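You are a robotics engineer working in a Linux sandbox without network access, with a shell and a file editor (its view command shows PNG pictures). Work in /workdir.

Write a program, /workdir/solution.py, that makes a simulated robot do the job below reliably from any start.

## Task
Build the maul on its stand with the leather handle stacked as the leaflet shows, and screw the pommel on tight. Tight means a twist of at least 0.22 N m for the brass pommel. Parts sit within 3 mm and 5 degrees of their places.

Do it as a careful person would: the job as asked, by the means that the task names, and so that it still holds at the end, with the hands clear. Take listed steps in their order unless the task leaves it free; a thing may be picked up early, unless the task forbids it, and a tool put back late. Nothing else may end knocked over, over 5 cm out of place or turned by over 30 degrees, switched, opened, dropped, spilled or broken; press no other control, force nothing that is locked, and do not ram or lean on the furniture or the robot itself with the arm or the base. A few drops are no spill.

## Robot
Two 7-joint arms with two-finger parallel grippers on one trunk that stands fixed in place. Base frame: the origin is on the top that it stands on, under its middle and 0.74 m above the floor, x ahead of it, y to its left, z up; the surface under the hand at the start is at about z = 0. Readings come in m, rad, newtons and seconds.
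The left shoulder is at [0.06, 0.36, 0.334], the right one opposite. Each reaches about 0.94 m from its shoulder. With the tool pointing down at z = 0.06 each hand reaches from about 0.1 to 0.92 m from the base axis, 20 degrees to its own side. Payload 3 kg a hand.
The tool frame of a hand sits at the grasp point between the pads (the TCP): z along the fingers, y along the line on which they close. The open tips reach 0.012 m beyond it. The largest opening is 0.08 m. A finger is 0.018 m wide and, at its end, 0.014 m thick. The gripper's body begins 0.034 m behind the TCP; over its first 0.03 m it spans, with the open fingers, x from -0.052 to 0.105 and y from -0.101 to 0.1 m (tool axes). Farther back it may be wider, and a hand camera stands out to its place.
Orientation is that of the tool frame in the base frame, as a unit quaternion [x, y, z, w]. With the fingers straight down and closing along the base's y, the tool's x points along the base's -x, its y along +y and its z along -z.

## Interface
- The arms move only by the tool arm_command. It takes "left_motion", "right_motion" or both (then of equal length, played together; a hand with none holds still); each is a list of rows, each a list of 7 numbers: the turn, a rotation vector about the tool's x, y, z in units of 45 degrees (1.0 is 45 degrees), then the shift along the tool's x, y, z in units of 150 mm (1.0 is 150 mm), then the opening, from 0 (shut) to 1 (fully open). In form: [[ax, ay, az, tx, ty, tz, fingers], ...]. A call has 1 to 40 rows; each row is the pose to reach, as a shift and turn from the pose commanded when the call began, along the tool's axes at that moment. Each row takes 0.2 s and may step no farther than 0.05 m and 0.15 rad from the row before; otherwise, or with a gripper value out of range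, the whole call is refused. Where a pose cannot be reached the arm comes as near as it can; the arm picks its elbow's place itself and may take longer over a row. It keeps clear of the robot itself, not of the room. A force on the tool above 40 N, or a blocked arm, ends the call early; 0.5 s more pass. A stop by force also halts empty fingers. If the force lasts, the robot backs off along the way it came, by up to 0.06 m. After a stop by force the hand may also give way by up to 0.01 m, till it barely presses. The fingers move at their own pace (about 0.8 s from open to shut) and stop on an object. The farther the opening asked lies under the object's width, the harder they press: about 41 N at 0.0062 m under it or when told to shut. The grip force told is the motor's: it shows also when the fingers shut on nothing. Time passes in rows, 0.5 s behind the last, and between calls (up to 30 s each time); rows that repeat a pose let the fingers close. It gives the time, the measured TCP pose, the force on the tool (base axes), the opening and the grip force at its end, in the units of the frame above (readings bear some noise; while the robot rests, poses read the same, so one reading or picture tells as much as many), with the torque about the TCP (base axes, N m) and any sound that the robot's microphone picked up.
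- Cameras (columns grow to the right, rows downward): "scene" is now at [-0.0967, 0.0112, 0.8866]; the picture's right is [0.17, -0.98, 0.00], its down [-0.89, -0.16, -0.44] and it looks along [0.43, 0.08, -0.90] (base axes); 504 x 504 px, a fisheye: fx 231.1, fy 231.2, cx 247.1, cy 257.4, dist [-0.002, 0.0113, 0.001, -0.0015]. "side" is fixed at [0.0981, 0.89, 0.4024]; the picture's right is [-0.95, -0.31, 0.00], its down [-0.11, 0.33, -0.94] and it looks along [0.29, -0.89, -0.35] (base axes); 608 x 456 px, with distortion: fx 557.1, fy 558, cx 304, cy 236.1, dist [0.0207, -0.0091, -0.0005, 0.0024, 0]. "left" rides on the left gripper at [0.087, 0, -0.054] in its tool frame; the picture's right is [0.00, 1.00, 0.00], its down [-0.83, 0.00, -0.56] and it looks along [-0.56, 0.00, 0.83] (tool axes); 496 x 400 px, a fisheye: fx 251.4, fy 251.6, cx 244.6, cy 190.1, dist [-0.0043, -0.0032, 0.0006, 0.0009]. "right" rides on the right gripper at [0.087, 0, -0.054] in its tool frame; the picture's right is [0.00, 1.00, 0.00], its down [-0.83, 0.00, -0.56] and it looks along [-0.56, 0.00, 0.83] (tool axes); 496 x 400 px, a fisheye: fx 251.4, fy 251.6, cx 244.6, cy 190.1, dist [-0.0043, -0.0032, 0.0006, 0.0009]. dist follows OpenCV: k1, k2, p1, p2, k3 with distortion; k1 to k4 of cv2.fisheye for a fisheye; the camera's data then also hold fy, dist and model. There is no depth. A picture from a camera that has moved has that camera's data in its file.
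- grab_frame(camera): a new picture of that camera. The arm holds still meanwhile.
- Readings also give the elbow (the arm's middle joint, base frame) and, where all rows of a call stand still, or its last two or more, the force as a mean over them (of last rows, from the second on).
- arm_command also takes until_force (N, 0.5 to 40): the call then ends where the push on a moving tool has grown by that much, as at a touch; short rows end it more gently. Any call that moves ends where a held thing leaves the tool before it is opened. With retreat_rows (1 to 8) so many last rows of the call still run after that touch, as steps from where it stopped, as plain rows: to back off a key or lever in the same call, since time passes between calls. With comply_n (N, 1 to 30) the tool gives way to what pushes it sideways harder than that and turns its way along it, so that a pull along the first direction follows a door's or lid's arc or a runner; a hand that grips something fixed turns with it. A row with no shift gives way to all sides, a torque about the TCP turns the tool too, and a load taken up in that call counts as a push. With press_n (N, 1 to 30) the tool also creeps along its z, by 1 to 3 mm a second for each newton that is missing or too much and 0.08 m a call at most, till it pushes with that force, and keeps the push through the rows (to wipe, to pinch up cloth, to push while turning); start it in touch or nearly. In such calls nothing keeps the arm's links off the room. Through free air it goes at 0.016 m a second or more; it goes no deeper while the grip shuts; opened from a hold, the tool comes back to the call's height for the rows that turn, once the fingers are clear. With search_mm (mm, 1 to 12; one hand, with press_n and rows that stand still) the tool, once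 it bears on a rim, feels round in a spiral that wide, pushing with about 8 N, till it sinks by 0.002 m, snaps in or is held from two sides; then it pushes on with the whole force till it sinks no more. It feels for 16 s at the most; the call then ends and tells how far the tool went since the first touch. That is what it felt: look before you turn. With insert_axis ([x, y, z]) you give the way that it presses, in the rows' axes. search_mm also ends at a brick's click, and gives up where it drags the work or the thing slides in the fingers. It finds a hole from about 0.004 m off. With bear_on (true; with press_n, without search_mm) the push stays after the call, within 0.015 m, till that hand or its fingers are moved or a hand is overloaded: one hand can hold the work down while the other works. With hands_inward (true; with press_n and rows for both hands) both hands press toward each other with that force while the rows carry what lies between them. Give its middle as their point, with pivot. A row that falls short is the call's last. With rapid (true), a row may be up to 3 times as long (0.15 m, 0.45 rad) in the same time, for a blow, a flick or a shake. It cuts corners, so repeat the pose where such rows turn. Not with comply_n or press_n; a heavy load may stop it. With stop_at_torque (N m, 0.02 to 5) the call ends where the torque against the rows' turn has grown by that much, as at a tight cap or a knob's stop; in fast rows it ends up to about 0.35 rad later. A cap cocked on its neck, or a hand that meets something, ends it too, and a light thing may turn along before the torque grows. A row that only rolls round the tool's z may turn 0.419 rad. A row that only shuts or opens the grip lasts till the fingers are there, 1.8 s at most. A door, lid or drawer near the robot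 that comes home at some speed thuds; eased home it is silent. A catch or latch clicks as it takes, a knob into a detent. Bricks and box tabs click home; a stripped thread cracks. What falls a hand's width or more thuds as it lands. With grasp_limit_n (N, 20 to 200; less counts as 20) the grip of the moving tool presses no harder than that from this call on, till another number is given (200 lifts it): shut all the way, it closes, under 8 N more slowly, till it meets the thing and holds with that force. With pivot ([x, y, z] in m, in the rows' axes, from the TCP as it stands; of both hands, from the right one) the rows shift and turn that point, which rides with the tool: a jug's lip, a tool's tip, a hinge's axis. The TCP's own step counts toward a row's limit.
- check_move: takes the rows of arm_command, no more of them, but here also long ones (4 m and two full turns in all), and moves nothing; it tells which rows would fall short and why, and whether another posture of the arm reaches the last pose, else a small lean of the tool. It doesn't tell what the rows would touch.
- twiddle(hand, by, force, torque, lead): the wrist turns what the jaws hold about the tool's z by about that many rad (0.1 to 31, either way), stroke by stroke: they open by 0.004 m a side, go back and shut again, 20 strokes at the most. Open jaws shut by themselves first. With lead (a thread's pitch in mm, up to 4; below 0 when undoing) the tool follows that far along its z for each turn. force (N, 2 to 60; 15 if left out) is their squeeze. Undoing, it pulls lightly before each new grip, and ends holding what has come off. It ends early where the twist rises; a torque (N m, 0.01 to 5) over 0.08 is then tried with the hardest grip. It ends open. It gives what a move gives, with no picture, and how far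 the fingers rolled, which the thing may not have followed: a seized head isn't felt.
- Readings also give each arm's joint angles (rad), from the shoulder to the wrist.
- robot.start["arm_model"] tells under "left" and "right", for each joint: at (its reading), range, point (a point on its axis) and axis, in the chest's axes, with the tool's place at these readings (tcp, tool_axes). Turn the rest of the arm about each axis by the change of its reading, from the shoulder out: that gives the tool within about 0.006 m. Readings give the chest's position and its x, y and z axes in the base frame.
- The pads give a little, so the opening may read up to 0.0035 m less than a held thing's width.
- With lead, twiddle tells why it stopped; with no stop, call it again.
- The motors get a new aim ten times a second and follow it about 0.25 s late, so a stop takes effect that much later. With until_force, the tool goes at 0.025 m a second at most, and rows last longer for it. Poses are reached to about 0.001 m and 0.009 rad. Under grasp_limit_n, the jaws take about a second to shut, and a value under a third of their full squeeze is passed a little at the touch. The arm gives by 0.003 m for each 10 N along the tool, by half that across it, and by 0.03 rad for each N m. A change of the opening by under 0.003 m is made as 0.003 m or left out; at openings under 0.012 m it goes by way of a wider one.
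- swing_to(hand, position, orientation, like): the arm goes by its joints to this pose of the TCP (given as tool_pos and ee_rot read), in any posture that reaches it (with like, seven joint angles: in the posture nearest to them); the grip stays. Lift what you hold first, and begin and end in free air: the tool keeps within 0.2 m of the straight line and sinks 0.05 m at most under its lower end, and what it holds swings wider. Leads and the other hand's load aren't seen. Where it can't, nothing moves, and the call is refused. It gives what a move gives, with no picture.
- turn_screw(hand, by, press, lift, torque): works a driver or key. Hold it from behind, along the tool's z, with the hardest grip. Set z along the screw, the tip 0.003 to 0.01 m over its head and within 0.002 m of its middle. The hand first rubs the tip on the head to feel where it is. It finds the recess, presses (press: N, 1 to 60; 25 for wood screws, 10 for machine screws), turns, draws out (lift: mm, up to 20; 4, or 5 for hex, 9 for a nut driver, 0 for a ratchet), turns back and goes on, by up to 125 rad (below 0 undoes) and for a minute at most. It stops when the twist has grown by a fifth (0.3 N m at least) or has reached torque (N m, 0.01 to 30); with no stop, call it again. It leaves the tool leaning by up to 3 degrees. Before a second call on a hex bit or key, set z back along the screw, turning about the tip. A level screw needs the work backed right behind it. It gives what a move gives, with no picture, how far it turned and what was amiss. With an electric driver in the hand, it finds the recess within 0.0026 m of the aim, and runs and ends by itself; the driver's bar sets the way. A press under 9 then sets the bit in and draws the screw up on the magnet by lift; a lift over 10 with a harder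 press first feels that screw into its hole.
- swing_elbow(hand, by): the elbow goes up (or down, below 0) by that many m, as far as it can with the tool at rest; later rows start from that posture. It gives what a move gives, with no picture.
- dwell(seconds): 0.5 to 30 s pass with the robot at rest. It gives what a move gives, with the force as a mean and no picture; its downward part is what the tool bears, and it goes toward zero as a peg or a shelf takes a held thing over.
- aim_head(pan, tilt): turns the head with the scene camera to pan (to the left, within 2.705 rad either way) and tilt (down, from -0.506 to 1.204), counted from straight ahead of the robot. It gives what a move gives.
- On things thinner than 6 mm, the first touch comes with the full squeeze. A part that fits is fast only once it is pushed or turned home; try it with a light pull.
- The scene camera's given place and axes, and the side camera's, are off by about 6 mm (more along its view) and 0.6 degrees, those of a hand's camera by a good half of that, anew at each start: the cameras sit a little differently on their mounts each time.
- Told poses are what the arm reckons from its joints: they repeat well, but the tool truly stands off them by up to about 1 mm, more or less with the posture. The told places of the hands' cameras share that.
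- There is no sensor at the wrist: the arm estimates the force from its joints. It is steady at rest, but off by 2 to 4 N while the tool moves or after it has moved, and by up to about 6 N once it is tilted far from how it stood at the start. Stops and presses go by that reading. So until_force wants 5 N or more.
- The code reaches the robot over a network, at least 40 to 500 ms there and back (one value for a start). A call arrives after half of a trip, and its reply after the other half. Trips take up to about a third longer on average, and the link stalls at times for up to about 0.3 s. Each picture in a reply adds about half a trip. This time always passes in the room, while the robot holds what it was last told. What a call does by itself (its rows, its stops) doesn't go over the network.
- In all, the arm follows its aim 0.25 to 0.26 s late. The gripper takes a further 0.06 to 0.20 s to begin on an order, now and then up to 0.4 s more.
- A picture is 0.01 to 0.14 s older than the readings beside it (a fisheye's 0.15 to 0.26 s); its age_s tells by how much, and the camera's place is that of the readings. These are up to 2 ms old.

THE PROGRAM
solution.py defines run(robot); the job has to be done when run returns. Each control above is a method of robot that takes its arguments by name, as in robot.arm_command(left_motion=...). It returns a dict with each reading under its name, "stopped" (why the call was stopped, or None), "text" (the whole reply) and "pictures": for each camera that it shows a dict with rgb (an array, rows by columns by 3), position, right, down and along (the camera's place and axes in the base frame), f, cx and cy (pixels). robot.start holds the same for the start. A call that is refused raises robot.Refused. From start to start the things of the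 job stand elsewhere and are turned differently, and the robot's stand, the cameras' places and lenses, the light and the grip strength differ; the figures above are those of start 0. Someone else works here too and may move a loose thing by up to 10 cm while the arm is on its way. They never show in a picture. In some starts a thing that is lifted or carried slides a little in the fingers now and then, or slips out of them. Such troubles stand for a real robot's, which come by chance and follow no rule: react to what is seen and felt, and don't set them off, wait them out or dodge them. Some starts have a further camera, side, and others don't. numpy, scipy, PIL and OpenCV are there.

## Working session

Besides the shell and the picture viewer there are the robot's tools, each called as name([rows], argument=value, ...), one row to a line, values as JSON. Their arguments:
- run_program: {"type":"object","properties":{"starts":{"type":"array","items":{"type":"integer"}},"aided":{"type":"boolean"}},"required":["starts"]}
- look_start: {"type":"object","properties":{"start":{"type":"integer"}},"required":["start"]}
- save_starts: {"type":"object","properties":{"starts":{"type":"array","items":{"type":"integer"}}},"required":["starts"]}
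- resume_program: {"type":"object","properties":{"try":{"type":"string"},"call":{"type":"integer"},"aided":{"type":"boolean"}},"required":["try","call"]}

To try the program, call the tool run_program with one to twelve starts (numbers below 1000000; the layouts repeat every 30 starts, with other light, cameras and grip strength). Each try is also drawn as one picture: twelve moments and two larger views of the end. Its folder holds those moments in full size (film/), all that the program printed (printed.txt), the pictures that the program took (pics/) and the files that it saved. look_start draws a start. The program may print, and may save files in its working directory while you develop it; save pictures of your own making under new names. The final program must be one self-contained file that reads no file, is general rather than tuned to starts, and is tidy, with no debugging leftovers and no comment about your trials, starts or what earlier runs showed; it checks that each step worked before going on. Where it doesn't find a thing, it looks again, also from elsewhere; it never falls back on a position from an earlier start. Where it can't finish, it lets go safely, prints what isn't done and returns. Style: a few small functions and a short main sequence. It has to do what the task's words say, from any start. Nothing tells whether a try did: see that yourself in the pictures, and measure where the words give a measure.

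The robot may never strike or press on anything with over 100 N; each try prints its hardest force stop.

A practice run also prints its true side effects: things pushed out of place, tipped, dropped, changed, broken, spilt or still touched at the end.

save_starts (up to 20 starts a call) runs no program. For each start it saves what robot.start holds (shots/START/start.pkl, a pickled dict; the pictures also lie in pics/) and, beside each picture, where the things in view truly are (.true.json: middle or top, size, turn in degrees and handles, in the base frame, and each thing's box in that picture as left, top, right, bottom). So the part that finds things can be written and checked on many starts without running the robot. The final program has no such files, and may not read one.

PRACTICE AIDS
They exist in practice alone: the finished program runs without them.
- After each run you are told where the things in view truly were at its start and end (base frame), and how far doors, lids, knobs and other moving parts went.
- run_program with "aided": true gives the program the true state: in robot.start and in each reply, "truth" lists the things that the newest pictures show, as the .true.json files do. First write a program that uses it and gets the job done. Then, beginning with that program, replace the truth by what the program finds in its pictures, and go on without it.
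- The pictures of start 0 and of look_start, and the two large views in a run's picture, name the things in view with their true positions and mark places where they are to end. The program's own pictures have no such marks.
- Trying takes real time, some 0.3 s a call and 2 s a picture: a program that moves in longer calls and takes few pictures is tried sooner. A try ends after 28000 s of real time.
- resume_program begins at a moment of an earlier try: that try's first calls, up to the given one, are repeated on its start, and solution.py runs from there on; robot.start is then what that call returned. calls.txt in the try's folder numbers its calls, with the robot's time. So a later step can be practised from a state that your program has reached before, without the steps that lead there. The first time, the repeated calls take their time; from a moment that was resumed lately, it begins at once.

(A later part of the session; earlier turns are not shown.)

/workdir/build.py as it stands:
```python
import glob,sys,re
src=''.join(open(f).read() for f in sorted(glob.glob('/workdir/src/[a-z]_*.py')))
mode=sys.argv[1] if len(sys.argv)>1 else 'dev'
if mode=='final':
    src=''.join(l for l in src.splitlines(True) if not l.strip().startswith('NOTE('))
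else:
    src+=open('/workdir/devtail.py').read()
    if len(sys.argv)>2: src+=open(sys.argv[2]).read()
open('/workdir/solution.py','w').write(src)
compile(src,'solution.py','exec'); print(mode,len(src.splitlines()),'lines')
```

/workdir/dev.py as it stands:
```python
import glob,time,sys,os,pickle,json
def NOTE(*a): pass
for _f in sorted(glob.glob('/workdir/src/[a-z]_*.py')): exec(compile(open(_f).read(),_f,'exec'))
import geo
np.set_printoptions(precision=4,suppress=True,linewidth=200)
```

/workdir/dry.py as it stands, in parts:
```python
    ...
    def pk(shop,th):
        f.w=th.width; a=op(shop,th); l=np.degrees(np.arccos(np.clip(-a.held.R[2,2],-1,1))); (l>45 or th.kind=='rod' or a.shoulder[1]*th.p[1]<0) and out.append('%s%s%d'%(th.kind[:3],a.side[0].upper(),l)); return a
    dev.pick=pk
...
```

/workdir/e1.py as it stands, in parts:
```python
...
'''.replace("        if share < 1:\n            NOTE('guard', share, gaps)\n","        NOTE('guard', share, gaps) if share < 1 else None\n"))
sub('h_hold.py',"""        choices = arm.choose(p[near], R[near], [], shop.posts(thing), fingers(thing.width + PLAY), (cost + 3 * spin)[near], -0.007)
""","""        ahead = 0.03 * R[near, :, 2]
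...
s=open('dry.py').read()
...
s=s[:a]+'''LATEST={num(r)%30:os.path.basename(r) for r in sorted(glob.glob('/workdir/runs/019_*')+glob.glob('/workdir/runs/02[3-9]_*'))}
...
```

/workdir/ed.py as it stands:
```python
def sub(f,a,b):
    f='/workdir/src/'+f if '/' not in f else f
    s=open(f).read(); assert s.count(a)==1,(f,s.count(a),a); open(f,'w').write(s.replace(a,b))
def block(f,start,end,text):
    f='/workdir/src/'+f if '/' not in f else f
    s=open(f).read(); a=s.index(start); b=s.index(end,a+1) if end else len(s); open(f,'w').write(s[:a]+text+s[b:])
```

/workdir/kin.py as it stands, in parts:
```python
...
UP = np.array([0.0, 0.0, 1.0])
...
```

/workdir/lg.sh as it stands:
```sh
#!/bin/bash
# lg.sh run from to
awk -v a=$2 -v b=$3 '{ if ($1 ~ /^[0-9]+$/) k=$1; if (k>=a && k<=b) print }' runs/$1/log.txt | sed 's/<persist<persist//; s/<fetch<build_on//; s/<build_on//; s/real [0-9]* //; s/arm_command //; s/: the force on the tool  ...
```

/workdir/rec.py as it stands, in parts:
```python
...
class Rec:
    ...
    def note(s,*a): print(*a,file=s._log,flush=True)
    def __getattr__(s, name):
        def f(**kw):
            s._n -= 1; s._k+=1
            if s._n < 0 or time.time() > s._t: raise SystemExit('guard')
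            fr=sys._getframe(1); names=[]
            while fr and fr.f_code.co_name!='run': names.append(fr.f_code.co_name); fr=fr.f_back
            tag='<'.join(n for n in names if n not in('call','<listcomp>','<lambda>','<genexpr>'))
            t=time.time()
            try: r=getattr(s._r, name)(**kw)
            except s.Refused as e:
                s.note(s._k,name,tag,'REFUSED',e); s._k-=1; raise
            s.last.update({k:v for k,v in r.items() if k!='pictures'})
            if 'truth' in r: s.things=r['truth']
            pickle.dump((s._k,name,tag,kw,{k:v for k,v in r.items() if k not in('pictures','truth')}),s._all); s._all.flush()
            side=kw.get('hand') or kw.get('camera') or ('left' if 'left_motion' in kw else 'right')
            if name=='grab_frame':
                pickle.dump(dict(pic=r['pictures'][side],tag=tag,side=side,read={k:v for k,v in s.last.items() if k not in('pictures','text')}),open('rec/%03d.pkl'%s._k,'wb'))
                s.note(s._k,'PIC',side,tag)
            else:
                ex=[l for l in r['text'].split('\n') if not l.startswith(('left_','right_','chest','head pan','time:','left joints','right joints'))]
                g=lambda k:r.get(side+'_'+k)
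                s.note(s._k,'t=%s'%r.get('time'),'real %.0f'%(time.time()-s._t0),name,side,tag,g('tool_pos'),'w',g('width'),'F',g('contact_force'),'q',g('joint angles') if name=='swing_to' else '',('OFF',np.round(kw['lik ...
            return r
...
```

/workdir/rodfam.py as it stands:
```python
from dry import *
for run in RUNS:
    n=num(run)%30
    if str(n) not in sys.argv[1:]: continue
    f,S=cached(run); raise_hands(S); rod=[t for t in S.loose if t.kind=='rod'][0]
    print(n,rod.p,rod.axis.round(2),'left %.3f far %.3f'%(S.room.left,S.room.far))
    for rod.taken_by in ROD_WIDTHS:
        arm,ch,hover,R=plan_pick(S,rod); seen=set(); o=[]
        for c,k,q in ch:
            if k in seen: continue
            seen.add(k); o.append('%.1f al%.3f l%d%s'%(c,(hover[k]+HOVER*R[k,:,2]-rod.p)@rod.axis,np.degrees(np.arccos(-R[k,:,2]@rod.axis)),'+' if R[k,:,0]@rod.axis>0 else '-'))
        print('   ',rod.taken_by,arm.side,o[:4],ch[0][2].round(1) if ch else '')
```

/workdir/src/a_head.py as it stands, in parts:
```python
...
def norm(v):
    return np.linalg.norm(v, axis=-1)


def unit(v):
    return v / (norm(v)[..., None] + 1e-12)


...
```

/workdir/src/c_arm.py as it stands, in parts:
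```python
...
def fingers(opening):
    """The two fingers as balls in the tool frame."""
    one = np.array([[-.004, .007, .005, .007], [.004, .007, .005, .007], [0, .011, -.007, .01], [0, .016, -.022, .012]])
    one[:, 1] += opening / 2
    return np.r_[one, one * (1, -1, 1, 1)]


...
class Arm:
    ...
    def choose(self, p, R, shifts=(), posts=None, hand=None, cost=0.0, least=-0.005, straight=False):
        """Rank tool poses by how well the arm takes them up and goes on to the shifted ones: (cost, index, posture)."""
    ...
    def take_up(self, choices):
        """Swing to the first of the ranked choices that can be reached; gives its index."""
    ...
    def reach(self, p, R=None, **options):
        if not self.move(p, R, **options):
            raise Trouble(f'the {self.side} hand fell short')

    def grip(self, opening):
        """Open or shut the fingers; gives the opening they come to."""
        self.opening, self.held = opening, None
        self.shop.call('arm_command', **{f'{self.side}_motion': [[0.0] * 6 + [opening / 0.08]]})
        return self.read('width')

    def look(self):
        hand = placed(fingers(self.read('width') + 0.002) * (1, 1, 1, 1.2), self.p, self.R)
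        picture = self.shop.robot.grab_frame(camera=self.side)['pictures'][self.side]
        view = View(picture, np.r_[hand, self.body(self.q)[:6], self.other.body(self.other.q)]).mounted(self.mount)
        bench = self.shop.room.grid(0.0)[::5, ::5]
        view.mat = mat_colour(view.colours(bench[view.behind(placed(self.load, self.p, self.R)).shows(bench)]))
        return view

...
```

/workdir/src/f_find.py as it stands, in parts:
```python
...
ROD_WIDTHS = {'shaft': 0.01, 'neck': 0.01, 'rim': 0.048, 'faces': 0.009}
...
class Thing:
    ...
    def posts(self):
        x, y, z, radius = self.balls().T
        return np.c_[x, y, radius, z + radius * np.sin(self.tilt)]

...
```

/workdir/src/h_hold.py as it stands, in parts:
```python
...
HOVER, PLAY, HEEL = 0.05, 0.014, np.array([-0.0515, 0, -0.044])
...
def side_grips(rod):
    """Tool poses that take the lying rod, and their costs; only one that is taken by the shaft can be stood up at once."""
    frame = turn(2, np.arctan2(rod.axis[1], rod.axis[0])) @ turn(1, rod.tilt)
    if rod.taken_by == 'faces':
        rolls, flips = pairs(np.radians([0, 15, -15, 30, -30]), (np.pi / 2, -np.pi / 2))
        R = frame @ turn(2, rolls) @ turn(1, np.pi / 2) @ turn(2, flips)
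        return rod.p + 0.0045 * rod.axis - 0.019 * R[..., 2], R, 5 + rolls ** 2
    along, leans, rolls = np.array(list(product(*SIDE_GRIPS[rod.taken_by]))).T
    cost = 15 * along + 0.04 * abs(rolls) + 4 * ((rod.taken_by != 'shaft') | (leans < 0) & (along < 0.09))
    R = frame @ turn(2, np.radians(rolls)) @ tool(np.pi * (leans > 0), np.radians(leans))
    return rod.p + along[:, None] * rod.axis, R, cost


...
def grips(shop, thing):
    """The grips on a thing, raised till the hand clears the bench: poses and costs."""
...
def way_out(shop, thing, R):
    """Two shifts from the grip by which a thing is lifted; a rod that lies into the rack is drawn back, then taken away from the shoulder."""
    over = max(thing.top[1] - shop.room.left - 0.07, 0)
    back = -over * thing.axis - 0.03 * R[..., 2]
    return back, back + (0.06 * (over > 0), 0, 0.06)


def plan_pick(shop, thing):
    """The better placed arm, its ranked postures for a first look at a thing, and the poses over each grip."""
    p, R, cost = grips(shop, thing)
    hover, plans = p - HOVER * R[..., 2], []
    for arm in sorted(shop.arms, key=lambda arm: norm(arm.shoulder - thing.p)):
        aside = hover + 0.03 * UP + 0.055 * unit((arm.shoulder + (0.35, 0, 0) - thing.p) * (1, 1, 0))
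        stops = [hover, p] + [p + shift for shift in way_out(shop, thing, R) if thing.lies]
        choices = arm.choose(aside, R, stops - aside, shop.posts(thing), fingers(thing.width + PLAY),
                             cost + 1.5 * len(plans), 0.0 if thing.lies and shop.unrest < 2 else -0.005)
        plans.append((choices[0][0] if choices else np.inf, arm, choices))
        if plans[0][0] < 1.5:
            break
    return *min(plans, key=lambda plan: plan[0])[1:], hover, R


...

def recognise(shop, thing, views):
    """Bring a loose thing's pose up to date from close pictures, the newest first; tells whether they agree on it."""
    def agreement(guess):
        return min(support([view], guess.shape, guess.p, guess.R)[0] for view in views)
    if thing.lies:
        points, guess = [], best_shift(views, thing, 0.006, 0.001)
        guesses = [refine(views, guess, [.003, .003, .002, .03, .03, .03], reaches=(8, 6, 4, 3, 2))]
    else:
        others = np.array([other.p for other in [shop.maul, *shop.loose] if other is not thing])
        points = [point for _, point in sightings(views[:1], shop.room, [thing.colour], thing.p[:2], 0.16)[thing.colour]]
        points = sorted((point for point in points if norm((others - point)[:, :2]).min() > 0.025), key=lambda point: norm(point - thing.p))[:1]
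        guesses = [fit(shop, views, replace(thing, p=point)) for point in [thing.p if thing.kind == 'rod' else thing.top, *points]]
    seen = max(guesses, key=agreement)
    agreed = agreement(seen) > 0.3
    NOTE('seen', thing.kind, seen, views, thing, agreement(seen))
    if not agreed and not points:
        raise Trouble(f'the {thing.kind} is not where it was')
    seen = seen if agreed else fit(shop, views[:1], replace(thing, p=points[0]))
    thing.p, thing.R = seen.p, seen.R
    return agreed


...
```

```bash
cd /workdir && python - <<'E'
from ed import *
sub('h_hold.py',"    cost = 15 * along + 0.04 * abs(rolls) + 4 * ((rod.taken_by != 'shaft') | (leans < 0) & (along < 0.09))\n",
"    cost = 15 * along + 0.04 * abs(rolls) + {'shaft': 4 * (leans < 0) * (along < 0.09), 'neck': 4, 'rim': 6}[rod.taken_by]\n")
block('h_hold.py','def plan_pick(shop, thing):','def recognise(','''def plan_pick(shop, arm, thing):
    """An arm's ranked postures for a first look at a thing, and the poses over each grip."""
    p, R, cost = grips(shop, thing)
    hover = p - HOVER * R[..., 2]
    aside = hover + 0.03 * UP + 0.055 * unit((arm.shoulder + (0.35, 0, 0) - thing.p) * (1, 1, 0))
    careful = thing.lies and shop.unrest < 2
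    stops = [hover, p] + [p + shift for shift in way_out(shop, thing, R) if careful]
    return arm.choose(aside, R, stops - aside, shop.posts(thing), fingers(thing.width + PLAY), cost, -0.005), hover, R


def approach(shop, thing):
    """Bring the better placed hand over a thing; gives the arm and two pictures from different places."""
    plans = []
    for rank, arm in enumerate(sorted(shop.arms, key=lambda arm: norm(arm.shoulder - thing.p))):
        for thing.taken_by in ROD_WIDTHS if thing.lies else ['shaft']:
            if min((plan[0] for plan in plans), default=np.inf) > (4.5 if thing.lies else 1.5):
                choices, hover, R = plan_pick(shop, arm, thing)
                plans.append((choices[0][0] + 1.5 * rank if choices else np.inf, arm, thing.taken_by, choices, hover, R))
    _, arm, thing.taken_by, choices, hover, R = min(plans, key=lambda plan: plan[0])
    k = arm.take_up(choices)
    views = [arm.look()]
    arm.opening = min(thing.width + 0.04, 0.08)
    arm.reach(hover[k], R[k])
    return arm, [arm.look()] + views


''')
E
sed -i 's/arm,ch,hover,R=plan_pick(S,rod)/arm=S.left; ch,hover,R=plan_pick(S,arm,rod)/' rodfam.py
sed -i "s/out.append('%s%s%d'%(th.kind\[:3\],/out.append('%s%s%d'%(th.kind[:3]+(':'+th.taken_by if th.lies else ''),/" dry.py
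(python dry.py $(seq 0 2 29) > /tmp/a.txt &  python dry.py $(seq 1 2 29) > /tmp/b.txt; wait); cat /tmp/a.txt /tmp/b.txt
```

```text
0 rodL29 turL48 tanR47 swings 55 8s
2 rodL29 tanR48 natL47 turL47 blaL47 swings 49 8s
4 rodL29 blaL47 turL47 tanL29 swings 51 8s
6 rod:shaftL75 rodL14 blaL47 turL47 tanR47 natL62 blaR48 swings 57 9s
8 rod:facesL90 rod:shaftR75 rodR14 blaL61 turL47 tanR47 blaR54 swings 65 14s
10 rod:shaftL87 rodL14 blaL69 turL47 tanR48 swings 54 9s
12 rodL29 blaR48 tanR48 natL47 turL47 swings 46 8s
14 rodL14 blaR47 turL47 tanR55 swings 55 8s
16 rod:rimL130 rod:shaftR87 rodR14 blaR47 natR55 tanL47 tanR48 turL47 blaL47 swings 62 12s
18 rodL14 tanL69 tanR77 turL47 swings 50 7s
20 rodL29 tanR55 swings 48 7s
22 rodL14 blaL47 turL47 blaR47 swings 52 7s
24 rod:neckL106 rod:shaftR80 rodL14 blaR61 turL47 swings 56 8s
26 rod:shaftL80 rodR29 heaL47 blaL47 turL47 tanR47 blaR48 swings 51 8s
28 rodL14 turL47 tanL47 tanR48 blaR77 wasR47 swings 52 25s
1 rodL14 blaL39 tanR47 swings 48 7s
3 rod:shaftL87 rodL29 blaR48 turL48 natL48 tanR48 wasR47 swings 52 10s
5 rodL29 turL47 tanL61 tanR47 blaL69 swings 52 7s
7 rodL14 turL47 tanL47 natL47 tanR48 swings 45 8s
9 rodL14 turL47 tanR55 swings 51 9s
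11 rodL14 blaL61 turL47 swings 47 8s
13 rodL29 blaR47 turL47 tanR48 natL47 swings 53 8s
15 rodL29 blaR47 turL47 tanR48 tanL47 wasR47 swings 53 8s
17 rod:neckL105 rod:shaftL87 rodR29 turL48 tanR48 natL47 swings 67 12s
19 rodL29 blaR48 natL77 redR48 wasR47 swings 58 9s
21 rodL14 blaL47 natL62 turL47 blaR69 swings 54 23s
23 rod:shaftL87 rodL29 tanL29 tanL47 tanR47 turL47 blaR47 wasR47 swings 60 8s
25 rodL29 turL47 tanR55 swings 53 12s
27 rodL29 blaR54 redR48 tanR48 natL47 turL54 blaL47 wasR47 swings 65 13s
29 rodL14 turL47 tanR48 swings 57 24s
```

```bash
cd /workdir && python - <<'E'
from ed import *
sub('/workdir/rec.py',"s.note(s._k,name,tag,'REFUSED',e)","s.note(s._k,name,tag,'REFUSED',e,np.round(kw.get('like',0),3).tolist(),np.round(kw.get('position',0),3).tolist())")
E
python build.py dev
```

```text
dev 1350 lines
```

run_program(starts=[76,106,77,84,68,49,78,107], aided=true)

```text
start 76: the program ran to its end; ended at 89 s after 45 calls; force stops 0; side effects: ml rod is still touched; picture: runs/029_start76/film.png
truly, at the start (base frame, m): maul stand middle [0.341, 0.091, 0.013], turned -82.0 degrees; maul rod middle [0.325, 0.711, -0.015], turned 163.0 degrees; maul head middle [0.407, 0.359, 0.044], turned 73.0 degrees; brass bolster middle [0.399, 0.504, 0.015], turned -85.0 degrees; black leather disc middle [0.091, -0.139, 0.006], turned -20.0 degrees; turquoise leather spacer middle [0.258, 0.421, 0.02], turned -90.0 degrees; tan leather disc middle [0.401, -0.162, 0.015], turned 21.0 degrees; natural leather disc middle [0.41, 0.282, 0.015], turned 147.0 degrees; red leather spacer middle [0.26, -0.13, 0.02], turned -90.0 degrees; tan leather disc middle [0.206, 0.497, 0.011], turned -76.0 degrees; red leather spacer middle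 [0.33, -0.34, 0.02], turned -90.0 degrees; natural leather disc middle [0.301, -0.388, 0.012], turned 101.0 degrees; tan leather disc middle [0.117, -0.222, 0.006], turned 30.0 degrees; turquoise leather spacer middle [0.33, -0.27, 0.02], turned -90.0 degrees; black leather disc middle [0.258, 0.351, 0.015], turned -90.0 degrees; steel washer middle [0.26, -0.2, 0.019], turned -90.0 degrees
truly, at the end (base frame, m): maul stand middle [0.341, 0.091, 0.013], turned -82.0 degrees; maul rod middle [0.38, 0.628, 0.178], turned 162.0 degrees; maul head middle [0.407, 0.359, 0.044], turned 73.0 degrees; brass bolster middle [0.399, 0.504, 0.015], turned -85.0 degrees; black leather disc middle [0.091, -0.139, 0.006], turned -20.0 degrees; turquoise leather spacer middle [0.258, 0.421, 0.02], turned -90.0 degrees; tan leather disc middle [0.401, -0.162, 0.015], turned 21.0 degrees; natural leather disc middle [0.41, 0.282, 0.015], turned 147.0 degrees; red leather spacer middle [0.26, -0.13, 0.02], turned -90.0 degrees; tan leather disc middle [0.206, 0.497, 0.011], turned -76.0 degrees; red leather spacer middle [0.33, -0.34, 0.02], turned -90.0 degrees; natural leather disc middle [0.301, -0.388, 0.012], turned 101.0 degrees; tan leather disc middle [0.117, -0.222, 0.006], turned 30.0 degrees; turquoise leather spacer middle [0.33, -0.27, 0.02], turned -90.0 degrees; black leather disc middle [0.258, 0.351, 0.015], turned -90.0 degrees; steel washer middle [0.26, -0.2, 0.019], turned -90.0 degrees
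41 the left arm cannot get there; trying again
42 the left arm cannot get there; trying again
43 the left arm cannot get there; trying again
44 the left arm cannot get there
44 giving up. Not done: rod, head, bolster, black disc, turquoise spacer, tan disc, natural disc, red spacer, tan disc, red spacer, natural disc, tan disc, turquoise spacer, black disc, washer, pommel, tightening the pommel
45 the left arm cannot get there
calls 45 real 142 cpu 39

start 106: the program ran to its end; ended at 819 s after 480 calls; force stops 0; side effects: none; picture: runs/029_start106/film.png
truly, at the start (base frame, m): maul stand middle [0.341, 0.091, 0.013], turned -82.0 degrees; maul rod middle [0.325, 0.712, -0.015], turned 163.0 degrees; maul head middle [0.407, 0.36, 0.044], turned 73.0 degrees; brass bolster middle [0.398, 0.505, 0.015], turned -85.0 degrees; black leather disc middle [0.091, -0.139, 0.006], turned -20.0 degrees; turquoise leather spacer middle [0.258, 0.421, 0.02], turned -90.0 degrees; tan leather disc middle [0.401, -0.162, 0.015], turned 21.0 degrees; natural leather disc middle [0.41, 0.283, 0.015], turned 147.0 degrees; red leather spacer middle [0.26, -0.13, 0.02], turned -90.0 degrees; tan leather disc middle [0.206, 0.497, 0.011], turned -76.0 degrees; red leather spacer middle [0.33, -0.34, 0.02], turned -90.0 degrees; natural leather disc middle [0.301, -0.388, 0.012], turned 101.0 degrees; tan leather disc middle [0.117, -0.222, 0.006], turned 30.0 degrees; turquoise leather spacer middle [0.33, -0.27, 0.02], turned -90.0 degrees; black leather disc middle [0.258, 0.351, 0.015], turned -90.0 degrees; steel washer middle [0.26, -0.2, 0.019], turned -90.0 degrees
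truly, at the end (base frame, m): maul stand middle [0.341, 0.091, 0.013], turned -82.0 degrees; maul rod middle [0.341, 0.091, 0.122], turned -19.0 degrees; maul head middle [0.34, 0.091, 0.062], turned 57.0 degrees; brass bolster middle [0.34, 0.091, 0.102], turned 153.0 degrees; black leather disc middle [0.34, 0.092, 0.114], turned -50.0 degrees; turquoise leather spacer middle [0.341, 0.091, 0.122], turned -116.0 degrees; tan leather disc middle [0.34, 0.091, 0.189], turned 27.0 degrees; natural leather disc middle [0.341, 0.091, 0.143], turned 126.0 degrees; red leather spacer middle [0.34, 0.091, 0.168], turned -141.0 degrees; tan leather disc middle [0.34, 0.091, 0.16], turned -111.0 degrees; red leather spacer middle [0.34, 0.091, 0.151], turned -132.0 degrees; natural leather disc middle [0.34, 0.091, 0.177], turned 39.0 degrees; tan leather disc middle [0.34, 0.091, 0.131], turned -52.0 degrees; turquoise leather spacer middle [0.34, 0.091, 0.197], turned -83.0 degrees; black leather disc middle [0.34, 0.091, 0.206], turned -83.0 degrees; steel washer middle [0.34, 0.091, 0.213], turned -127.0 degrees
123 the bolster slipped out of the fingers; trying again
150 it found no way there; nothing moved
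150 it found no way there; nothing moved
150 it found no way there; nothing moved
151 it found no way there; nothing moved
151 the left arm cannot get there; trying again
152 it found no way there; nothing moved
152 it found no way there; nothing moved
152 it found no way there; nothing moved
152 it found no way there; nothing moved
152 the left arm cannot get there; trying again
153 it found no way there; nothing moved
469 The maul is built and its pommel is tight.
calls 471 real 943 cpu 87

start 77: the program ran to its end; ended at 701 s after 454 calls; force stops 0; side effects: none; picture: runs/029_start77/film.png
truly, at the start (base frame, m): maul stand middle [0.277, 0.024, 0.013], turned -30.0 degrees; maul rod middle [0.273, 0.673, 0.002], turned 91.0 degrees; maul head middle [0.388, 0.39, 0.044], turned -177.0 degrees; brass bolster middle [0.339, 0.255, 0.015], turned 23.0 degrees; black leather disc middle [0.1, -0.135, 0.006], turned 44.0 degrees; turquoise leather spacer middle [0.212, 0.424, 0.02], turned -91.0 degrees; tan leather disc middle [0.388, -0.31, 0.015], turned 71.0 degrees; natural leather disc middle [0.21, 0.284, 0.015], turned -91.0 degrees; red leather spacer middle [0.21, -0.13, 0.02], turned -90.0 degrees; tan leather disc middle [0.26, 0.438, 0.015], turned -11.0 degrees; red leather spacer middle [0.28, -0.34, 0.02], turned -90.0 degrees; natural leather disc middle [0.359, -0.102, 0.015], turned 121.0 degrees; tan leather disc middle [0.207, -0.312, 0.015], turned 98.0 degrees; turquoise leather spacer middle [0.28, -0.27, 0.02], turned -90.0 degrees; black leather disc middle [0.347, 0.503, 0.015], turned -159.0 degrees; steel washer middle [0.21, -0.2, 0.019], turned -90.0 degrees
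truly, at the end (base frame, m): maul stand middle [0.277, 0.024, 0.013], turned -30.0 degrees; maul rod middle [0.277, 0.024, 0.122], turned -27.0 degrees; maul head middle [0.277, 0.024, 0.062], turned 109.0 degrees; brass bolster middle [0.277, 0.024, 0.102], turned 11.0 degrees; black leather disc middle [0.277, 0.024, 0.206], turned 55.0 degrees; turquoise leather spacer middle [0.277, 0.023, 0.122], turned -134.0 degrees; tan leather disc middle [0.276, 0.024, 0.16], turned 79.0 degrees; natural leather disc middle [0.276, 0.023, 0.177], turned -84.0 degrees; red leather spacer middle [0.276, 0.024, 0.151], turned -117.0 degrees; tan leather disc middle [0.276, 0.023, 0.131], turned -100.0 degrees; red leather spacer middle [0.276, 0.024, 0.168], turned -41.0 degrees; natural leather disc middle [0.276, 0.023, 0.143], turned -172.0 degrees; tan leather disc middle [0.276, 0.024, 0.189], turned 122.0 degrees; turquoise leather spacer middle [0.276, 0.024, 0.197], turned -75.0 degrees; black leather disc middle [0.277, 0.023, 0.114], turned 87.0 degrees; steel washer middle [0.276, 0.023, 0.213], turned -111.0 degrees
44 it found no way there; nothing moved
231 the right hand fell short; trying again
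451 The maul is built and its pommel is tight.
calls 453 real 837 cpu 73

start 84: the program ran to its end; ended at 789 s after 398 calls; force stops 0; side effects: none; picture: runs/029_start84/film.png
truly, at the start (base frame, m): maul stand middle [0.356, 0.008, 0.013], turned 160.0 degrees; maul rod middle [0.362, 0.631, 0.0], turned 5.0 degrees; maul head middle [0.367, 0.258, 0.044], turned 117.0 degrees; brass bolster middle [0.453, 0.304, 0.011], turned -123.0 degrees; black leather disc middle [0.206, -0.381, 0.011], turned -64.0 degrees; turquoise leather spacer middle [0.26, 0.36, 0.02], turned -90.0 degrees; tan leather disc middle [0.348, -0.182, 0.015], turned -22.0 degrees; natural leather disc middle [0.26, 0.22, 0.015], turned -90.0 degrees; red leather spacer middle [0.26, -0.18, 0.02], turned -90.0 degrees; tan leather disc middle [0.368, 0.362, 0.015], turned 132.0 degrees; red leather spacer middle [0.33, -0.39, 0.02], turned -90.0 degrees; natural leather disc middle [0.382, -0.32, 0.015], turned 80.0 degrees; tan leather disc middle [0.193, -0.236, 0.006], turned -141.0 degrees; turquoise leather spacer middle [0.33, -0.32, 0.02], turned -90.0 degrees; black leather disc middle [0.438, 0.413, 0.015], turned -166.0 degrees; steel washer middle [0.26, -0.25, 0.019], turned -90.0 degrees
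truly, at the end (base frame, m): maul stand middle [0.356, 0.008, 0.013], turned 160.0 degrees; maul rod middle [0.356, 0.008, 0.122], turned 103.0 degrees; maul head middle [0.356, 0.008, 0.062], turned 85.0 degrees; brass bolster middle [0.356, 0.008, 0.102], turned -154.0 degrees; black leather disc middle [0.356, 0.008, 0.114], turned 39.0 degrees; turquoise leather spacer middle [0.356, 0.008, 0.197], turned -95.0 degrees; tan leather disc middle [0.356, 0.008, 0.131], turned -33.0 degrees; natural leather disc middle [0.356, 0.008, 0.177], turned -78.0 degrees; red leather spacer middle [0.355, 0.008, 0.151], turned -107.0 degrees; tan leather disc middle [0.356, 0.008, 0.189], turned 99.0 degrees; red leather spacer middle [0.356, 0.008, 0.168], turned -78.0 degrees; natural leather disc middle [0.356, 0.009, 0.143], turned 80.0 degrees; tan leather disc middle [0.356, 0.008, 0.16], turned -168.0 degrees; turquoise leather spacer middle [0.356, 0.008, 0.122], turned -89.0 degrees; black leather disc middle [0.356, 0.008, 0.206], turned 145.0 degrees; steel washer middle [0.356, 0.008, 0.213], turned -125.0 degrees
59 it found no way there; nothing moved
59 it found no way there; nothing moved
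394 The maul is built and its pommel is tight.
calls 396 real 891 cpu 62

start 68: the program ran to its end; ended at 629 s after 405 calls; force stops 0; side effects: none; picture: runs/029_start68/film.png
truly, at the start (base frame, m): maul stand middle [0.353, 0.069, 0.013], turned -118.0 degrees; maul rod middle [0.581, 0.376, 0.014], turned -3.0 degrees; maul head middle [0.34, 0.49, 0.044], turned 21.0 degrees; brass bolster middle [0.373, 0.411, 0.015], turned -47.0 degrees; black leather disc middle [0.132, -0.251, 0.006], turned 167.0 degrees; turquoise leather spacer middle [0.26, 0.41, 0.02], turned -90.0 degrees; tan leather disc middle [0.39, -0.121, 0.015], turned -137.0 degrees; natural leather disc middle [0.362, 0.326, 0.015], turned 81.0 degrees; red leather spacer middle [0.26, -0.13, 0.02], turned -90.0 degrees; tan leather disc middle [0.387, 0.241, 0.015], turned -166.0 degrees; red leather spacer middle [0.33, -0.34, 0.02], turned -90.0 degrees; natural leather disc middle [0.446, -0.211, 0.013], turned 159.0 degrees; tan leather disc middle [0.261, -0.283, 0.015], turned -123.0 degrees; turquoise leather spacer middle [0.33, -0.27, 0.02], turned -90.0 degrees; black leather disc middle [0.208, 0.423, 0.011], turned -179.0 degrees; steel washer middle [0.26, -0.2, 0.019], turned -90.0 degrees
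truly, at the end (base frame, m): maul stand middle [0.353, 0.069, 0.013], turned -118.0 degrees; maul rod middle [0.353, 0.069, 0.122], turned 5.0 degrees; maul head middle [0.353, 0.069, 0.062], turned -6.0 degrees; brass bolster middle [0.352, 0.069, 0.102], turned -73.0 degrees; black leather disc middle [0.352, 0.069, 0.114], turned 77.0 degrees; turquoise leather spacer middle [0.353, 0.069, 0.197], turned -116.0 degrees; tan leather disc middle [0.353, 0.069, 0.131], turned -129.0 degrees; natural leather disc middle [0.353, 0.069, 0.143], turned 81.0 degrees; red leather spacer middle [0.353, 0.069, 0.151], turned -129.0 degrees; tan leather disc middle [0.353, 0.069, 0.16], turned 143.0 degrees; red leather spacer middle [0.352, 0.069, 0.168], turned -70.0 degrees; natural leather disc middle [0.353, 0.07, 0.177], turned 14.0 degrees; tan leather disc middle [0.353, 0.07, 0.189], turned -147.0 degrees; turquoise leather spacer middle [0.353, 0.069, 0.122], turned -83.0 degrees; black leather disc middle [0.353, 0.069, 0.206], turned 109.0 degrees; steel washer middle [0.353, 0.07, 0.213], turned -131.0 degrees
403 The maul is built and its pommel is tight.
calls 405 real 813 cpu 65

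start 49: the program ran to its end; ended at 704 s after 365 calls; force stops 0; side effects: none; picture: runs/029_start49/film.png
truly, at the start (base frame, m): maul stand middle [0.358, -0.196, 0.013], turned 153.0 degrees; maul rod middle [0.364, 0.333, 0.113], turned 89.0 degrees; maul head middle [0.358, 0.159, 0.044], turned -90.0 degrees; brass bolster middle [0.444, 0.211, 0.011], turned 106.0 degrees; black leather disc middle [0.235, -0.461, 0.015], turned -180.0 degrees; turquoise leather spacer middle [0.252, 0.224, 0.02], turned -90.0 degrees; tan leather disc middle [0.4, -0.538, 0.015], turned 58.0 degrees; natural leather disc middle [0.207, 0.322, 0.013], turned 125.0 degrees; red leather spacer middle [0.26, -0.33, 0.02], turned -90.0 degrees; tan leather disc middle [0.365, 0.06, 0.015], turned -119.0 degrees; red leather spacer middle [0.33, -0.54, 0.02], turned -90.0 degrees; natural leather disc middle [0.402, -0.339, 0.015], turned -92.0 degrees; tan leather disc middle [0.235, -0.555, 0.015], turned -40.0 degrees; turquoise leather spacer middle [0.33, -0.47, 0.02], turned -90.0 degrees; black leather disc middle [0.422, 0.274, 0.015], turned -86.0 degrees; steel washer middle [0.26, -0.4, 0.019], turned -90.0 degrees
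truly, at the end (base frame, m): maul stand middle [0.358, -0.196, 0.013], turned 153.0 degrees; maul rod middle [0.358, -0.196, 0.122], turned 156.0 degrees; maul head middle [0.358, -0.196, 0.062], turned 111.0 degrees; brass bolster middle [0.358, -0.196, 0.102], turned -9.0 degrees; black leather disc middle [0.358, -0.197, 0.114], turned -114.0 degrees; turquoise leather spacer middle [0.358, -0.197, 0.197], turned -24.0 degrees; tan leather disc middle [0.358, -0.196, 0.131], turned 111.0 degrees; natural leather disc middle [0.358, -0.197, 0.177], turned -161.0 degrees; red leather spacer middle [0.358, -0.196, 0.151], turned -24.0 degrees; tan leather disc middle [0.358, -0.197, 0.189], turned 126.0 degrees; red leather spacer middle [0.358, -0.196, 0.168], turned -69.0 degrees; natural leather disc middle [0.358, -0.196, 0.143], turned -70.0 degrees; tan leather disc middle [0.358, -0.196, 0.16], turned 12.0 degrees; turquoise leather spacer middle [0.359, -0.196, 0.122], turned -69.0 degrees; black leather disc middle [0.358, -0.197, 0.206], turned 138.0 degrees; steel washer middle [0.358, -0.197, 0.213], turned -54.0 degrees
363 The maul is built and its pommel is tight.
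calls 365 real 832 cpu 60

start 78: the program ran to its end; ended at 760 s after 429 calls; force stops 0; side effects: none; picture: runs/029_start78/film.png
truly, at the start (base frame, m): maul stand middle [0.311, 0.071, 0.013], turned -95.0 degrees; maul rod middle [0.365, 0.435, 0.113], turned -90.0 degrees; maul head middle [0.455, 0.415, 0.041], turned 23.0 degrees; brass bolster middle [0.365, 0.27, 0.015], turned -90.0 degrees; black leather disc middle [0.281, -0.28, 0.015], turned 171.0 degrees; turquoise leather spacer middle [0.26, 0.41, 0.02], turned -90.0 degrees; tan leather disc middle [0.376, -0.201, 0.015], turned -70.0 degrees; natural leather disc middle [0.26, 0.27, 0.015], turned -90.0 degrees; red leather spacer middle [0.26, -0.13, 0.02], turned -90.0 degrees; tan leather disc middle [0.215, 0.518, 0.013], turned -72.0 degrees; red leather spacer middle [0.33, -0.34, 0.02], turned -90.0 degrees; natural leather disc middle [0.411, -0.347, 0.015], turned -74.0 degrees; tan leather disc middle [0.214, -0.325, 0.013], turned 84.0 degrees; turquoise leather spacer middle [0.33, -0.27, 0.02], turned -90.0 degrees; black leather disc middle [0.329, 0.512, 0.015], turned 47.0 degrees; steel washer middle [0.26, -0.2, 0.019], turned -90.0 degrees
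truly, at the end (base frame, m): maul stand middle [0.311, 0.071, 0.013], turned -95.0 degrees; maul rod middle [0.311, 0.071, 0.122], turned -92.0 degrees; maul head middle [0.311, 0.071, 0.062], turned -11.0 degrees; brass bolster middle [0.311, 0.072, 0.102], turned -131.0 degrees; black leather disc middle [0.311, 0.071, 0.114], turned 139.0 degrees; turquoise leather spacer middle [0.31, 0.072, 0.197], turned -111.0 degrees; tan leather disc middle [0.311, 0.072, 0.16], turned -63.0 degrees; natural leather disc middle [0.311, 0.071, 0.143], turned -123.0 degrees; red leather spacer middle [0.311, 0.072, 0.168], turned -70.0 degrees; tan leather disc middle [0.31, 0.071, 0.131], turned -87.0 degrees; red leather spacer middle [0.311, 0.072, 0.151], turned -96.0 degrees; natural leather disc middle [0.31, 0.072, 0.177], turned -51.0 degrees; tan leather disc middle [0.311, 0.071, 0.189], turned 39.0 degrees; turquoise leather spacer middle [0.311, 0.071, 0.122], turned -108.0 degrees; black leather disc middle [0.311, 0.071, 0.206], turned 41.0 degrees; steel washer middle [0.31, 0.072, 0.213], turned -111.0 degrees
31 the pictures of the stand do not agree; trying again
213 the red spacer slipped out of the fingers; trying again
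427 The maul is built and its pommel is tight.
calls 429 real 898 cpu 96

start 107: the program ran to its end; ended at 672 s after 403 calls; force stops 0; side effects: none; picture: runs/029_start107/film.png
truly, at the start (base frame, m): maul stand middle [0.277, 0.024, 0.013], turned -30.0 degrees; maul rod middle [0.273, 0.673, 0.002], turned 91.0 degrees; maul head middle [0.388, 0.39, 0.044], turned -177.0 degrees; brass bolster middle [0.339, 0.255, 0.015], turned 23.0 degrees; black leather disc middle [0.1, -0.135, 0.006], turned 44.0 degrees; turquoise leather spacer middle [0.212, 0.424, 0.02], turned -91.0 degrees; tan leather disc middle [0.388, -0.31, 0.015], turned 71.0 degrees; natural leather disc middle [0.21, 0.284, 0.015], turned -91.0 degrees; red leather spacer middle [0.21, -0.13, 0.02], turned -90.0 degrees; tan leather disc middle [0.26, 0.438, 0.015], turned -11.0 degrees; red leather spacer middle [0.28, -0.34, 0.02], turned -90.0 degrees; natural leather disc middle [0.359, -0.102, 0.015], turned 121.0 degrees; tan leather disc middle [0.207, -0.312, 0.015], turned 98.0 degrees; turquoise leather spacer middle [0.28, -0.27, 0.02], turned -90.0 degrees; black leather disc middle [0.347, 0.503, 0.015], turned -159.0 degrees; steel washer middle [0.21, -0.2, 0.019], turned -90.0 degrees
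truly, at the end (base frame, m): maul stand middle [0.277, 0.024, 0.013], turned -30.0 degrees; maul rod middle [0.277, 0.024, 0.122], turned 33.0 degrees; maul head middle [0.277, 0.023, 0.062], turned 141.0 degrees; brass bolster middle [0.277, 0.023, 0.102], turned 28.0 degrees; black leather disc middle [0.277, 0.023, 0.206], turned 48.0 degrees; turquoise leather spacer middle [0.277, 0.023, 0.122], turned -124.0 degrees; tan leather disc middle [0.277, 0.023, 0.189], turned 164.0 degrees; natural leather disc middle [0.277, 0.023, 0.177], turned -44.0 degrees; red leather spacer middle [0.277, 0.023, 0.151], turned -116.0 degrees; tan leather disc middle [0.277, 0.023, 0.131], turned -81.0 degrees; red leather spacer middle [0.277, 0.023, 0.168], turned -58.0 degrees; natural leather disc middle [0.277, 0.023, 0.143], turned -176.0 degrees; tan leather disc middle [0.277, 0.023, 0.16], turned 57.0 degrees; turquoise leather spacer middle [0.277, 0.023, 0.197], turned -87.0 degrees; black leather disc middle [0.276, 0.023, 0.114], turned 158.0 degrees; steel washer middle [0.277, 0.023, 0.213], turned -116.0 degrees
44 it found no way there; nothing moved
400 The maul is built and its pommel is tight.
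calls 402 real 850 cpu 65
```

```bash
cd /workdir; ./lg.sh 029_start76 32 45 220; echo; ./lg.sh 029_start106 143 156 330 | grep -v "^PRINT"; echo; for s in 77 84 107; do grep -B1 -A2 REFUSED runs/029_start$s/log.txt | grep -v "^PRINT" | sed 's/<persist//g; s/<build_on//; s/real [0-9]* //' | cut -c1-300; echo; done
```

```text
32 t=68.7 swing_to left swing<take_up<approach<pick [0.489, 0.3319, 0.1942] w 0.08 F [-2.1, -0.4, -1.1] q [0.613, -0.204, -0.583, 2.744, 0.693, 0.372, -0.162]   
33 t=71.4 swing_to left swing<take_up<approach<pick [0.3332, 0.5477, 0.0953] w 0.08 F [0.0, -0.7, -1.4] q [0.663, 0.382, -0.714, 2.7, 2.032, -0.239, -0.562] ('OFF', [0.69, 0.41, -0.76, 2.66, 2.19, -0.22, -0.72])  
34 PIC left look<approach<pick
35 t=72.9 left move<reach<approach<pick [0.3137, 0.5993, 0.0646] w 0.08 F [-0.5, -2.1, -1.7] q    
36 PIC left look<approach<pick
   NOTE 36 seen rod [rod p[0.3172 0.615  0.0253] tilt111.7 sc0.61 err[ 1.3  0.1 -2.1]] [rod p[0.3153 0.6174 0.0218] tilt111.5 sc0.75 err[ 2.8 -2.5  1.2]] 0.583
37 t=74.0 left move<reach<pick [0.3169, 0.6059, 0.0501] w 0.0621 F [-0.6, -1.2, -0.8] q    
38 t=76.0 left move<reach<pick [0.3172, 0.6193, 0.0241] w 0.0621 F [-1.7, -0.8, 0.5] q   {'until_force': 8} 
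39 t=77.5 left grip<pick [0.3172, 0.6193, 0.0242] w 0.0502 F [-1.7, -0.8, 0.5] q    
40 t=79.7 left move<pick [0.3117, 0.5363, 0.078] w 0.0502 F [-1.4, -0.5, -3.3] q    
41 t=81.7 left move<pick [0.3723, 0.5368, 0.1386] w 0.0502 F [-2.9, -0.3, -2.6] q    
PRINT the left arm cannot get there; trying again
42 t=83.5 left move<let_go [0.3713, 0.5365, 0.1781] w 0.0502 F [0.3, -1.2, -3.5] q    
PRINT the left arm cannot get there; trying again
43 t=85.6 left move<let_go [0.3711, 0.5369, 0.2174] w 0.0502 F [-0.6, -0.6, -2.7] q    
PRINT the left arm cannot get there; trying again
44 t=87.0 left move<let_go [0.3709, 0.5371, 0.2178] w 0.0502 F [-0.4, -0.6, -2.7] q    left hand out of reach, approached as far as the arm can: row 1 (row 1: joint 5, 6 at its end (1 is at the shoulder); short by 0.021 
PRINT the left arm cannot get there
PRINT giving up. Not done: rod, head, bolster, black disc, turquoise spacer, tan disc, natural disc, red spacer, tan disc, red spacer, natural disc, tan disc, turquoise spacer, black disc, washer, pommel, tightening the 
45 t=88.5 left move<let_go [0.3707, 0.5371, 0.2201] w 0.0502 F [-0.1, -0.6, -3.1] q    left hand out of reach, approached as far as the arm can: row 1 (row 1: joint 5, 6 at its end (1 is at the shoulder); short by 0.017 
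PRINT the left arm cannot get there

143 PIC left look<approach<pick
144 t=274.7 left move<reach<approach<pick [0.4597, 0.3639, 0.0637] w 0.08 F [-0.4, 1.4, -1.1] q    
145 PIC left look<approach<pick
   NOTE 145 seen bolster [bolster p[0.4742 0.3633 0.0015] tilt0.3 sc0.67 err[-0.2 -0.3 -1. ]] [bolster p[0.4732 0.3634 0.0001] tilt0.1 sc0.89 err[ 0.8 -0.4  0.4]] 0.643
146 t=276.8 left move<reach<pick [0.4664, 0.3629, 0.0449] w 0.0559 F [-0.5, 1.4, -0.9] q    
147 t=278.9 left move<reach<pick [0.4743, 0.3635, 0.0166] w 0.0559 F [-0.4, 1.1, 1.8] q   {'until_force': 8} 
148 t=280.6 left grip<pick [0.4742, 0.3635, 0.0167] w 0.0412 F [-0.4, 1.0, 1.8] q    
149 t=281.9 left move<pick [0.4671, 0.3631, 0.0447] w 0.0412 F [-0.2, 0.4, -2.0] q    
150 t=283.8 left move<pick [0.4669, 0.3627, 0.1046] w 0.0412 F [0.2, -0.1, -1.7] q    
151 swing_to swing<take_up<present<put_on REFUSED it found no way there; nothing moved [-0.543, -0.361, 0.143, 2.435, 0.516, 0.894, 0.212] [0.514, 0.498, 0.365]
151 swing_to swing<take_up<present<put_on REFUSED it found no way there; nothing moved [-0.359, -0.237, 0.303, 2.189, 1.151, 0.416, 0.676] [0.663, 0.384, 0.503]
151 swing_to swing<take_up<present<put_on REFUSED it found no way there; nothing moved [-0.571, -0.03, 0.664, 2.313, 1.637, 0.083, 0.961] [0.64, 0.377, 0.318]
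151 t=288.7 swing_to left swing<take_up<present<put_on [0.5154, 0.4429, 0.2469] w 0.0412 F [-1.5, 2.4, -2.2] q [-0.621, 0.026, 0.782, 2.426, 2.002, -0.468, 1.478]   
152 swing_to swing<take_up<present<put_on REFUSED it found no way there; nothing moved [-0.564, -0.352, 0.738, 2.365, 1.499, 0.236, 1.248] [0.619, 0.294, 0.435]
152 t=290.3 left move<let_go [0.5156, 0.4434, 0.2868] w 0.0412 F [-0.1, 1.5, -2.2] q    
153 swing_to swing<take_up<set_down<let_go REFUSED it found no way there; nothing moved [-0.268, 0.273, 0.03, 2.484, 0.523, 0.512, 0.859] [0.5, 0.452, 0.076]
153 swing_to swing<take_up<set_down<let_go REFUSED it found no way there; nothing moved [-0.858, 0.323, 0.571, 2.505, 0.18, 0.453, 1.103] [0.5, 0.452, 0.076]
153 swing_to swing<take_up<set_down<let_go REFUSED it found no way there; nothing moved [0.132, 0.332, -0.308, 2.377, 0.076, 0.709, -0.237] [0.5, 0.452, 0.076]
153 swing_to swing<take_up<set_down<let_go REFUSED it found no way there; nothing moved [-0.131, -0.096, 0.711, 2.145, 1.42, 0.114, 0.747] [0.618, 0.063, 0.452]
153 t=293.3 left move<let_go [0.5151, 0.4424, 0.3261] w 0.0412 F [-0.4, 1.2, -3.3] q    
154 swing_to swing<take_up<set_down<let_go REFUSED it found no way there; nothing moved [0.268, -0.187, 0.376, 2.339, 1.286, 0.355, 0.735] [0.529, 0.02, 0.39]
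154 t=296.1 swing_to left swing<take_up<set_down<let_go [0.6173, 0.4003, 0.405] w 0.0412 F [-0.9, 2.4, -4.0] q [-0.442, -0.145, 0.572, 2.213, 2.046, -0.213, 0.752]   
155 t=297.6 swing_to left swing<take_up<set_down<let_go [0.589, 0.1203, 0.3464] w 0.0412 F [1.5, 1.7, -2.4] q [-0.222, -0.108, 0.726, 2.313, 1.765, 0.197, 0.492]   
156 t=299.5 swing_to left swing<take_up<set_down<let_go [0.4391, -0.0698, 0.2565] w 0.0407 F [1.1, 0.6, -1.2] q [0.431, 0.054, 0.466, 2.356, 1.3, 0.267, 0.646]   

44 t=91.0 swing_to left swing<take_up<set_down<fetch [0.2847, 0.2709, 0.3031] w 0.0094 F [-0.9, -0.7, -3.3] q [0.086, -0.536, 0.473, 2.627, -0.103, 1.644, -0.311]   
45 swing_to swing<take_up<set_down<fetch REFUSED it found no way there; nothing moved [0.293, 0.352, 0.95, 2.565, -0.247, 0.641, -3.282] [0.14, -0.027, 0.081]
45 t=94.8 swing_to left swing<take_up<set_down<fetch [0.2743, 0.0394, 0.1666] w 0.0094 F [0.4, -0.2, -1.7] q [0.271, 0.112, 0.831, 2.416, -0.375, 1.185, -2.149]   

59 t=148.8 arm_command right move<pick<fetch [0.172, -0.0257, 0.1039] w 0.0093 F [0.3, -0.1, -3.5] q    
60 swing_to swing<take_up<set_down<fetch REFUSED it found no way there; nothing moved [0.283, 0.748, 0.668, 1.905, 0.545, 1.518, -2.43] [0.232, 0.104, 0.16]
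60 swing_to swing<take_up<set_down<fetch REFUSED it found no way there; nothing moved [0.254, 0.708, 0.771, 2.057, 0.588, 1.389, -2.43] [0.172, 0.104, 0.16]
60 t=153.5 swing_to right swing<take_up<set_down<fetch [0.3181, 0.0083, 0.1766] w 0.0093 F [3.1, -1.5, -2.7] q [-0.073, 0.48, 0.824, 2.128, 0.325, 1.353, -1.522]   

44 t=93.8 swing_to left swing<take_up<set_down<fetch [0.4682, 0.4862, 0.1706] w 0.0093 F [0.1, -1.3, -2.8] q [1.1, 0.565, -1.475, 2.375, 0.747, 1.194, -0.326]   
45 swing_to swing<take_up<set_down<fetch REFUSED it found no way there; nothing moved [0.893, -0.622, -1.027, 2.151, 0.29, 1.555, 0.029] [0.465, 0.378, 0.457]
45 t=96.5 swing_to left swing<take_up<set_down<fetch [0.4998, 0.3664, 0.1973] w 0.0093 F [0.1, 1.3, -1.9] q [1.524, 0.188, -1.545, 2.4, 0.223, 0.984, -0.688]   
```

```bash
cd /workdir && ./lg.sh 029_start77 222 233 300; echo; grep "NOTE.*calib" runs/029_start78/log.txt; grep -h "leant\|guard" runs/029_*/log.txt | sed 's/<persist//g' | cut -c1-260
```

```text
222 t=366.0 right move<put_on [0.2771, 0.0226, 0.2003] w 0.0312 F [-1.5, 2.5, 0.9] q   {'until_force': 6} 
   NOTE 222 lowered red spacer [  0.202   0.11  190.297] [-1.5  2.5  0.9]
223 t=367.2 right grip [0.2772, 0.0227, 0.2002] w 0.0532 F [-0.4, 1.8, 1.0] q    
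224 t=368.6 right move<reach [0.2768, 0.0226, 0.2753] w 0.0532 F [-0.3, -0.8, -0.7] q    
225 PIC right look
   NOTE 225 top red spacer 0.23473981 328.80566 red
STEP 225 build_on tan disc
226 t=371.5 swing_to right swing<take_up<approach<pick [0.2976, -0.3241, 0.0895] w 0.0532 F [-0.8, 0.9, -0.5] q [0.304, 0.173, -0.197, 2.651, 0.115, 1.161, 0.0]   
227 PIC right look<approach<pick
228 t=373.8 right move<reach<approach<pick [0.2424, -0.3129, 0.0592] w 0.0732 F [-0.7, 0.1, -0.2] q    
229 PIC right look<approach<pick
   NOTE 229 seen tan disc [tan disc p[ 0.208  -0.3128  0.0089] tilt0.1 sc0.54 err[-1.   0.8  0.2]] [tan disc p[ 0.203  -0.3126  0.0078] tilt0.1 sc0.89 err[4.  0.6 1.3]] 0.482
230 t=375.4 right move<reach<pick [0.2325, -0.3132, 0.0462] w 0.0472 F [-1.1, 0.7, -1.1] q    
231 t=377.2 right move<reach<pick [0.2165, -0.3131, 0.0295] w 0.0472 F [1.0, 1.4, 2.1] q   {'until_force': 8} stopped in row 6 (right hand)
PRINT the right hand fell short; trying again
232 t=380.2 right move<raise_hands<let_go [0.2161, -0.312, 0.2848] w 0.0472 F [-0.8, 0.8, -0.9] q    
233 t=381.9 swing_to right swing<raise_hands<let_go [0.4301, -0.324, 0.4238] w 0.0472 F [-1.3, -0.3, -1.6] q [-0.166, -0.398, 0.209, 2.196, 0.087, 1.641, 0.012]   

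   NOTE 22 calib right [  -7.862    4.471   -0.623    0.       0.    -107.574    2.152   -3.484   -9.341    0.421    3.068    1.04 ] [0.639 0.73  0.667 0.691]
   NOTE 31 calib left [ 1.504 -1.779 -0.499  0.     0.    -5.114  0.069 -0.632 -1.142 -0.139 -4.193  0.877] [0.181 0.24  0.183 0.215]
   NOTE 68 calib right [-1.33   1.315 -0.616  0.     0.    -6.668 -0.122 -0.981  0.141 -4.942  1.714 -3.653] [0.639 0.739 0.667 0.687]
   NOTE 77 calib left [ -1.919   0.934   0.127   0.      0.    -13.523  -0.232   7.979   2.752   4.054   4.858   4.969] [0.688 0.771 0.711 0.719]
```

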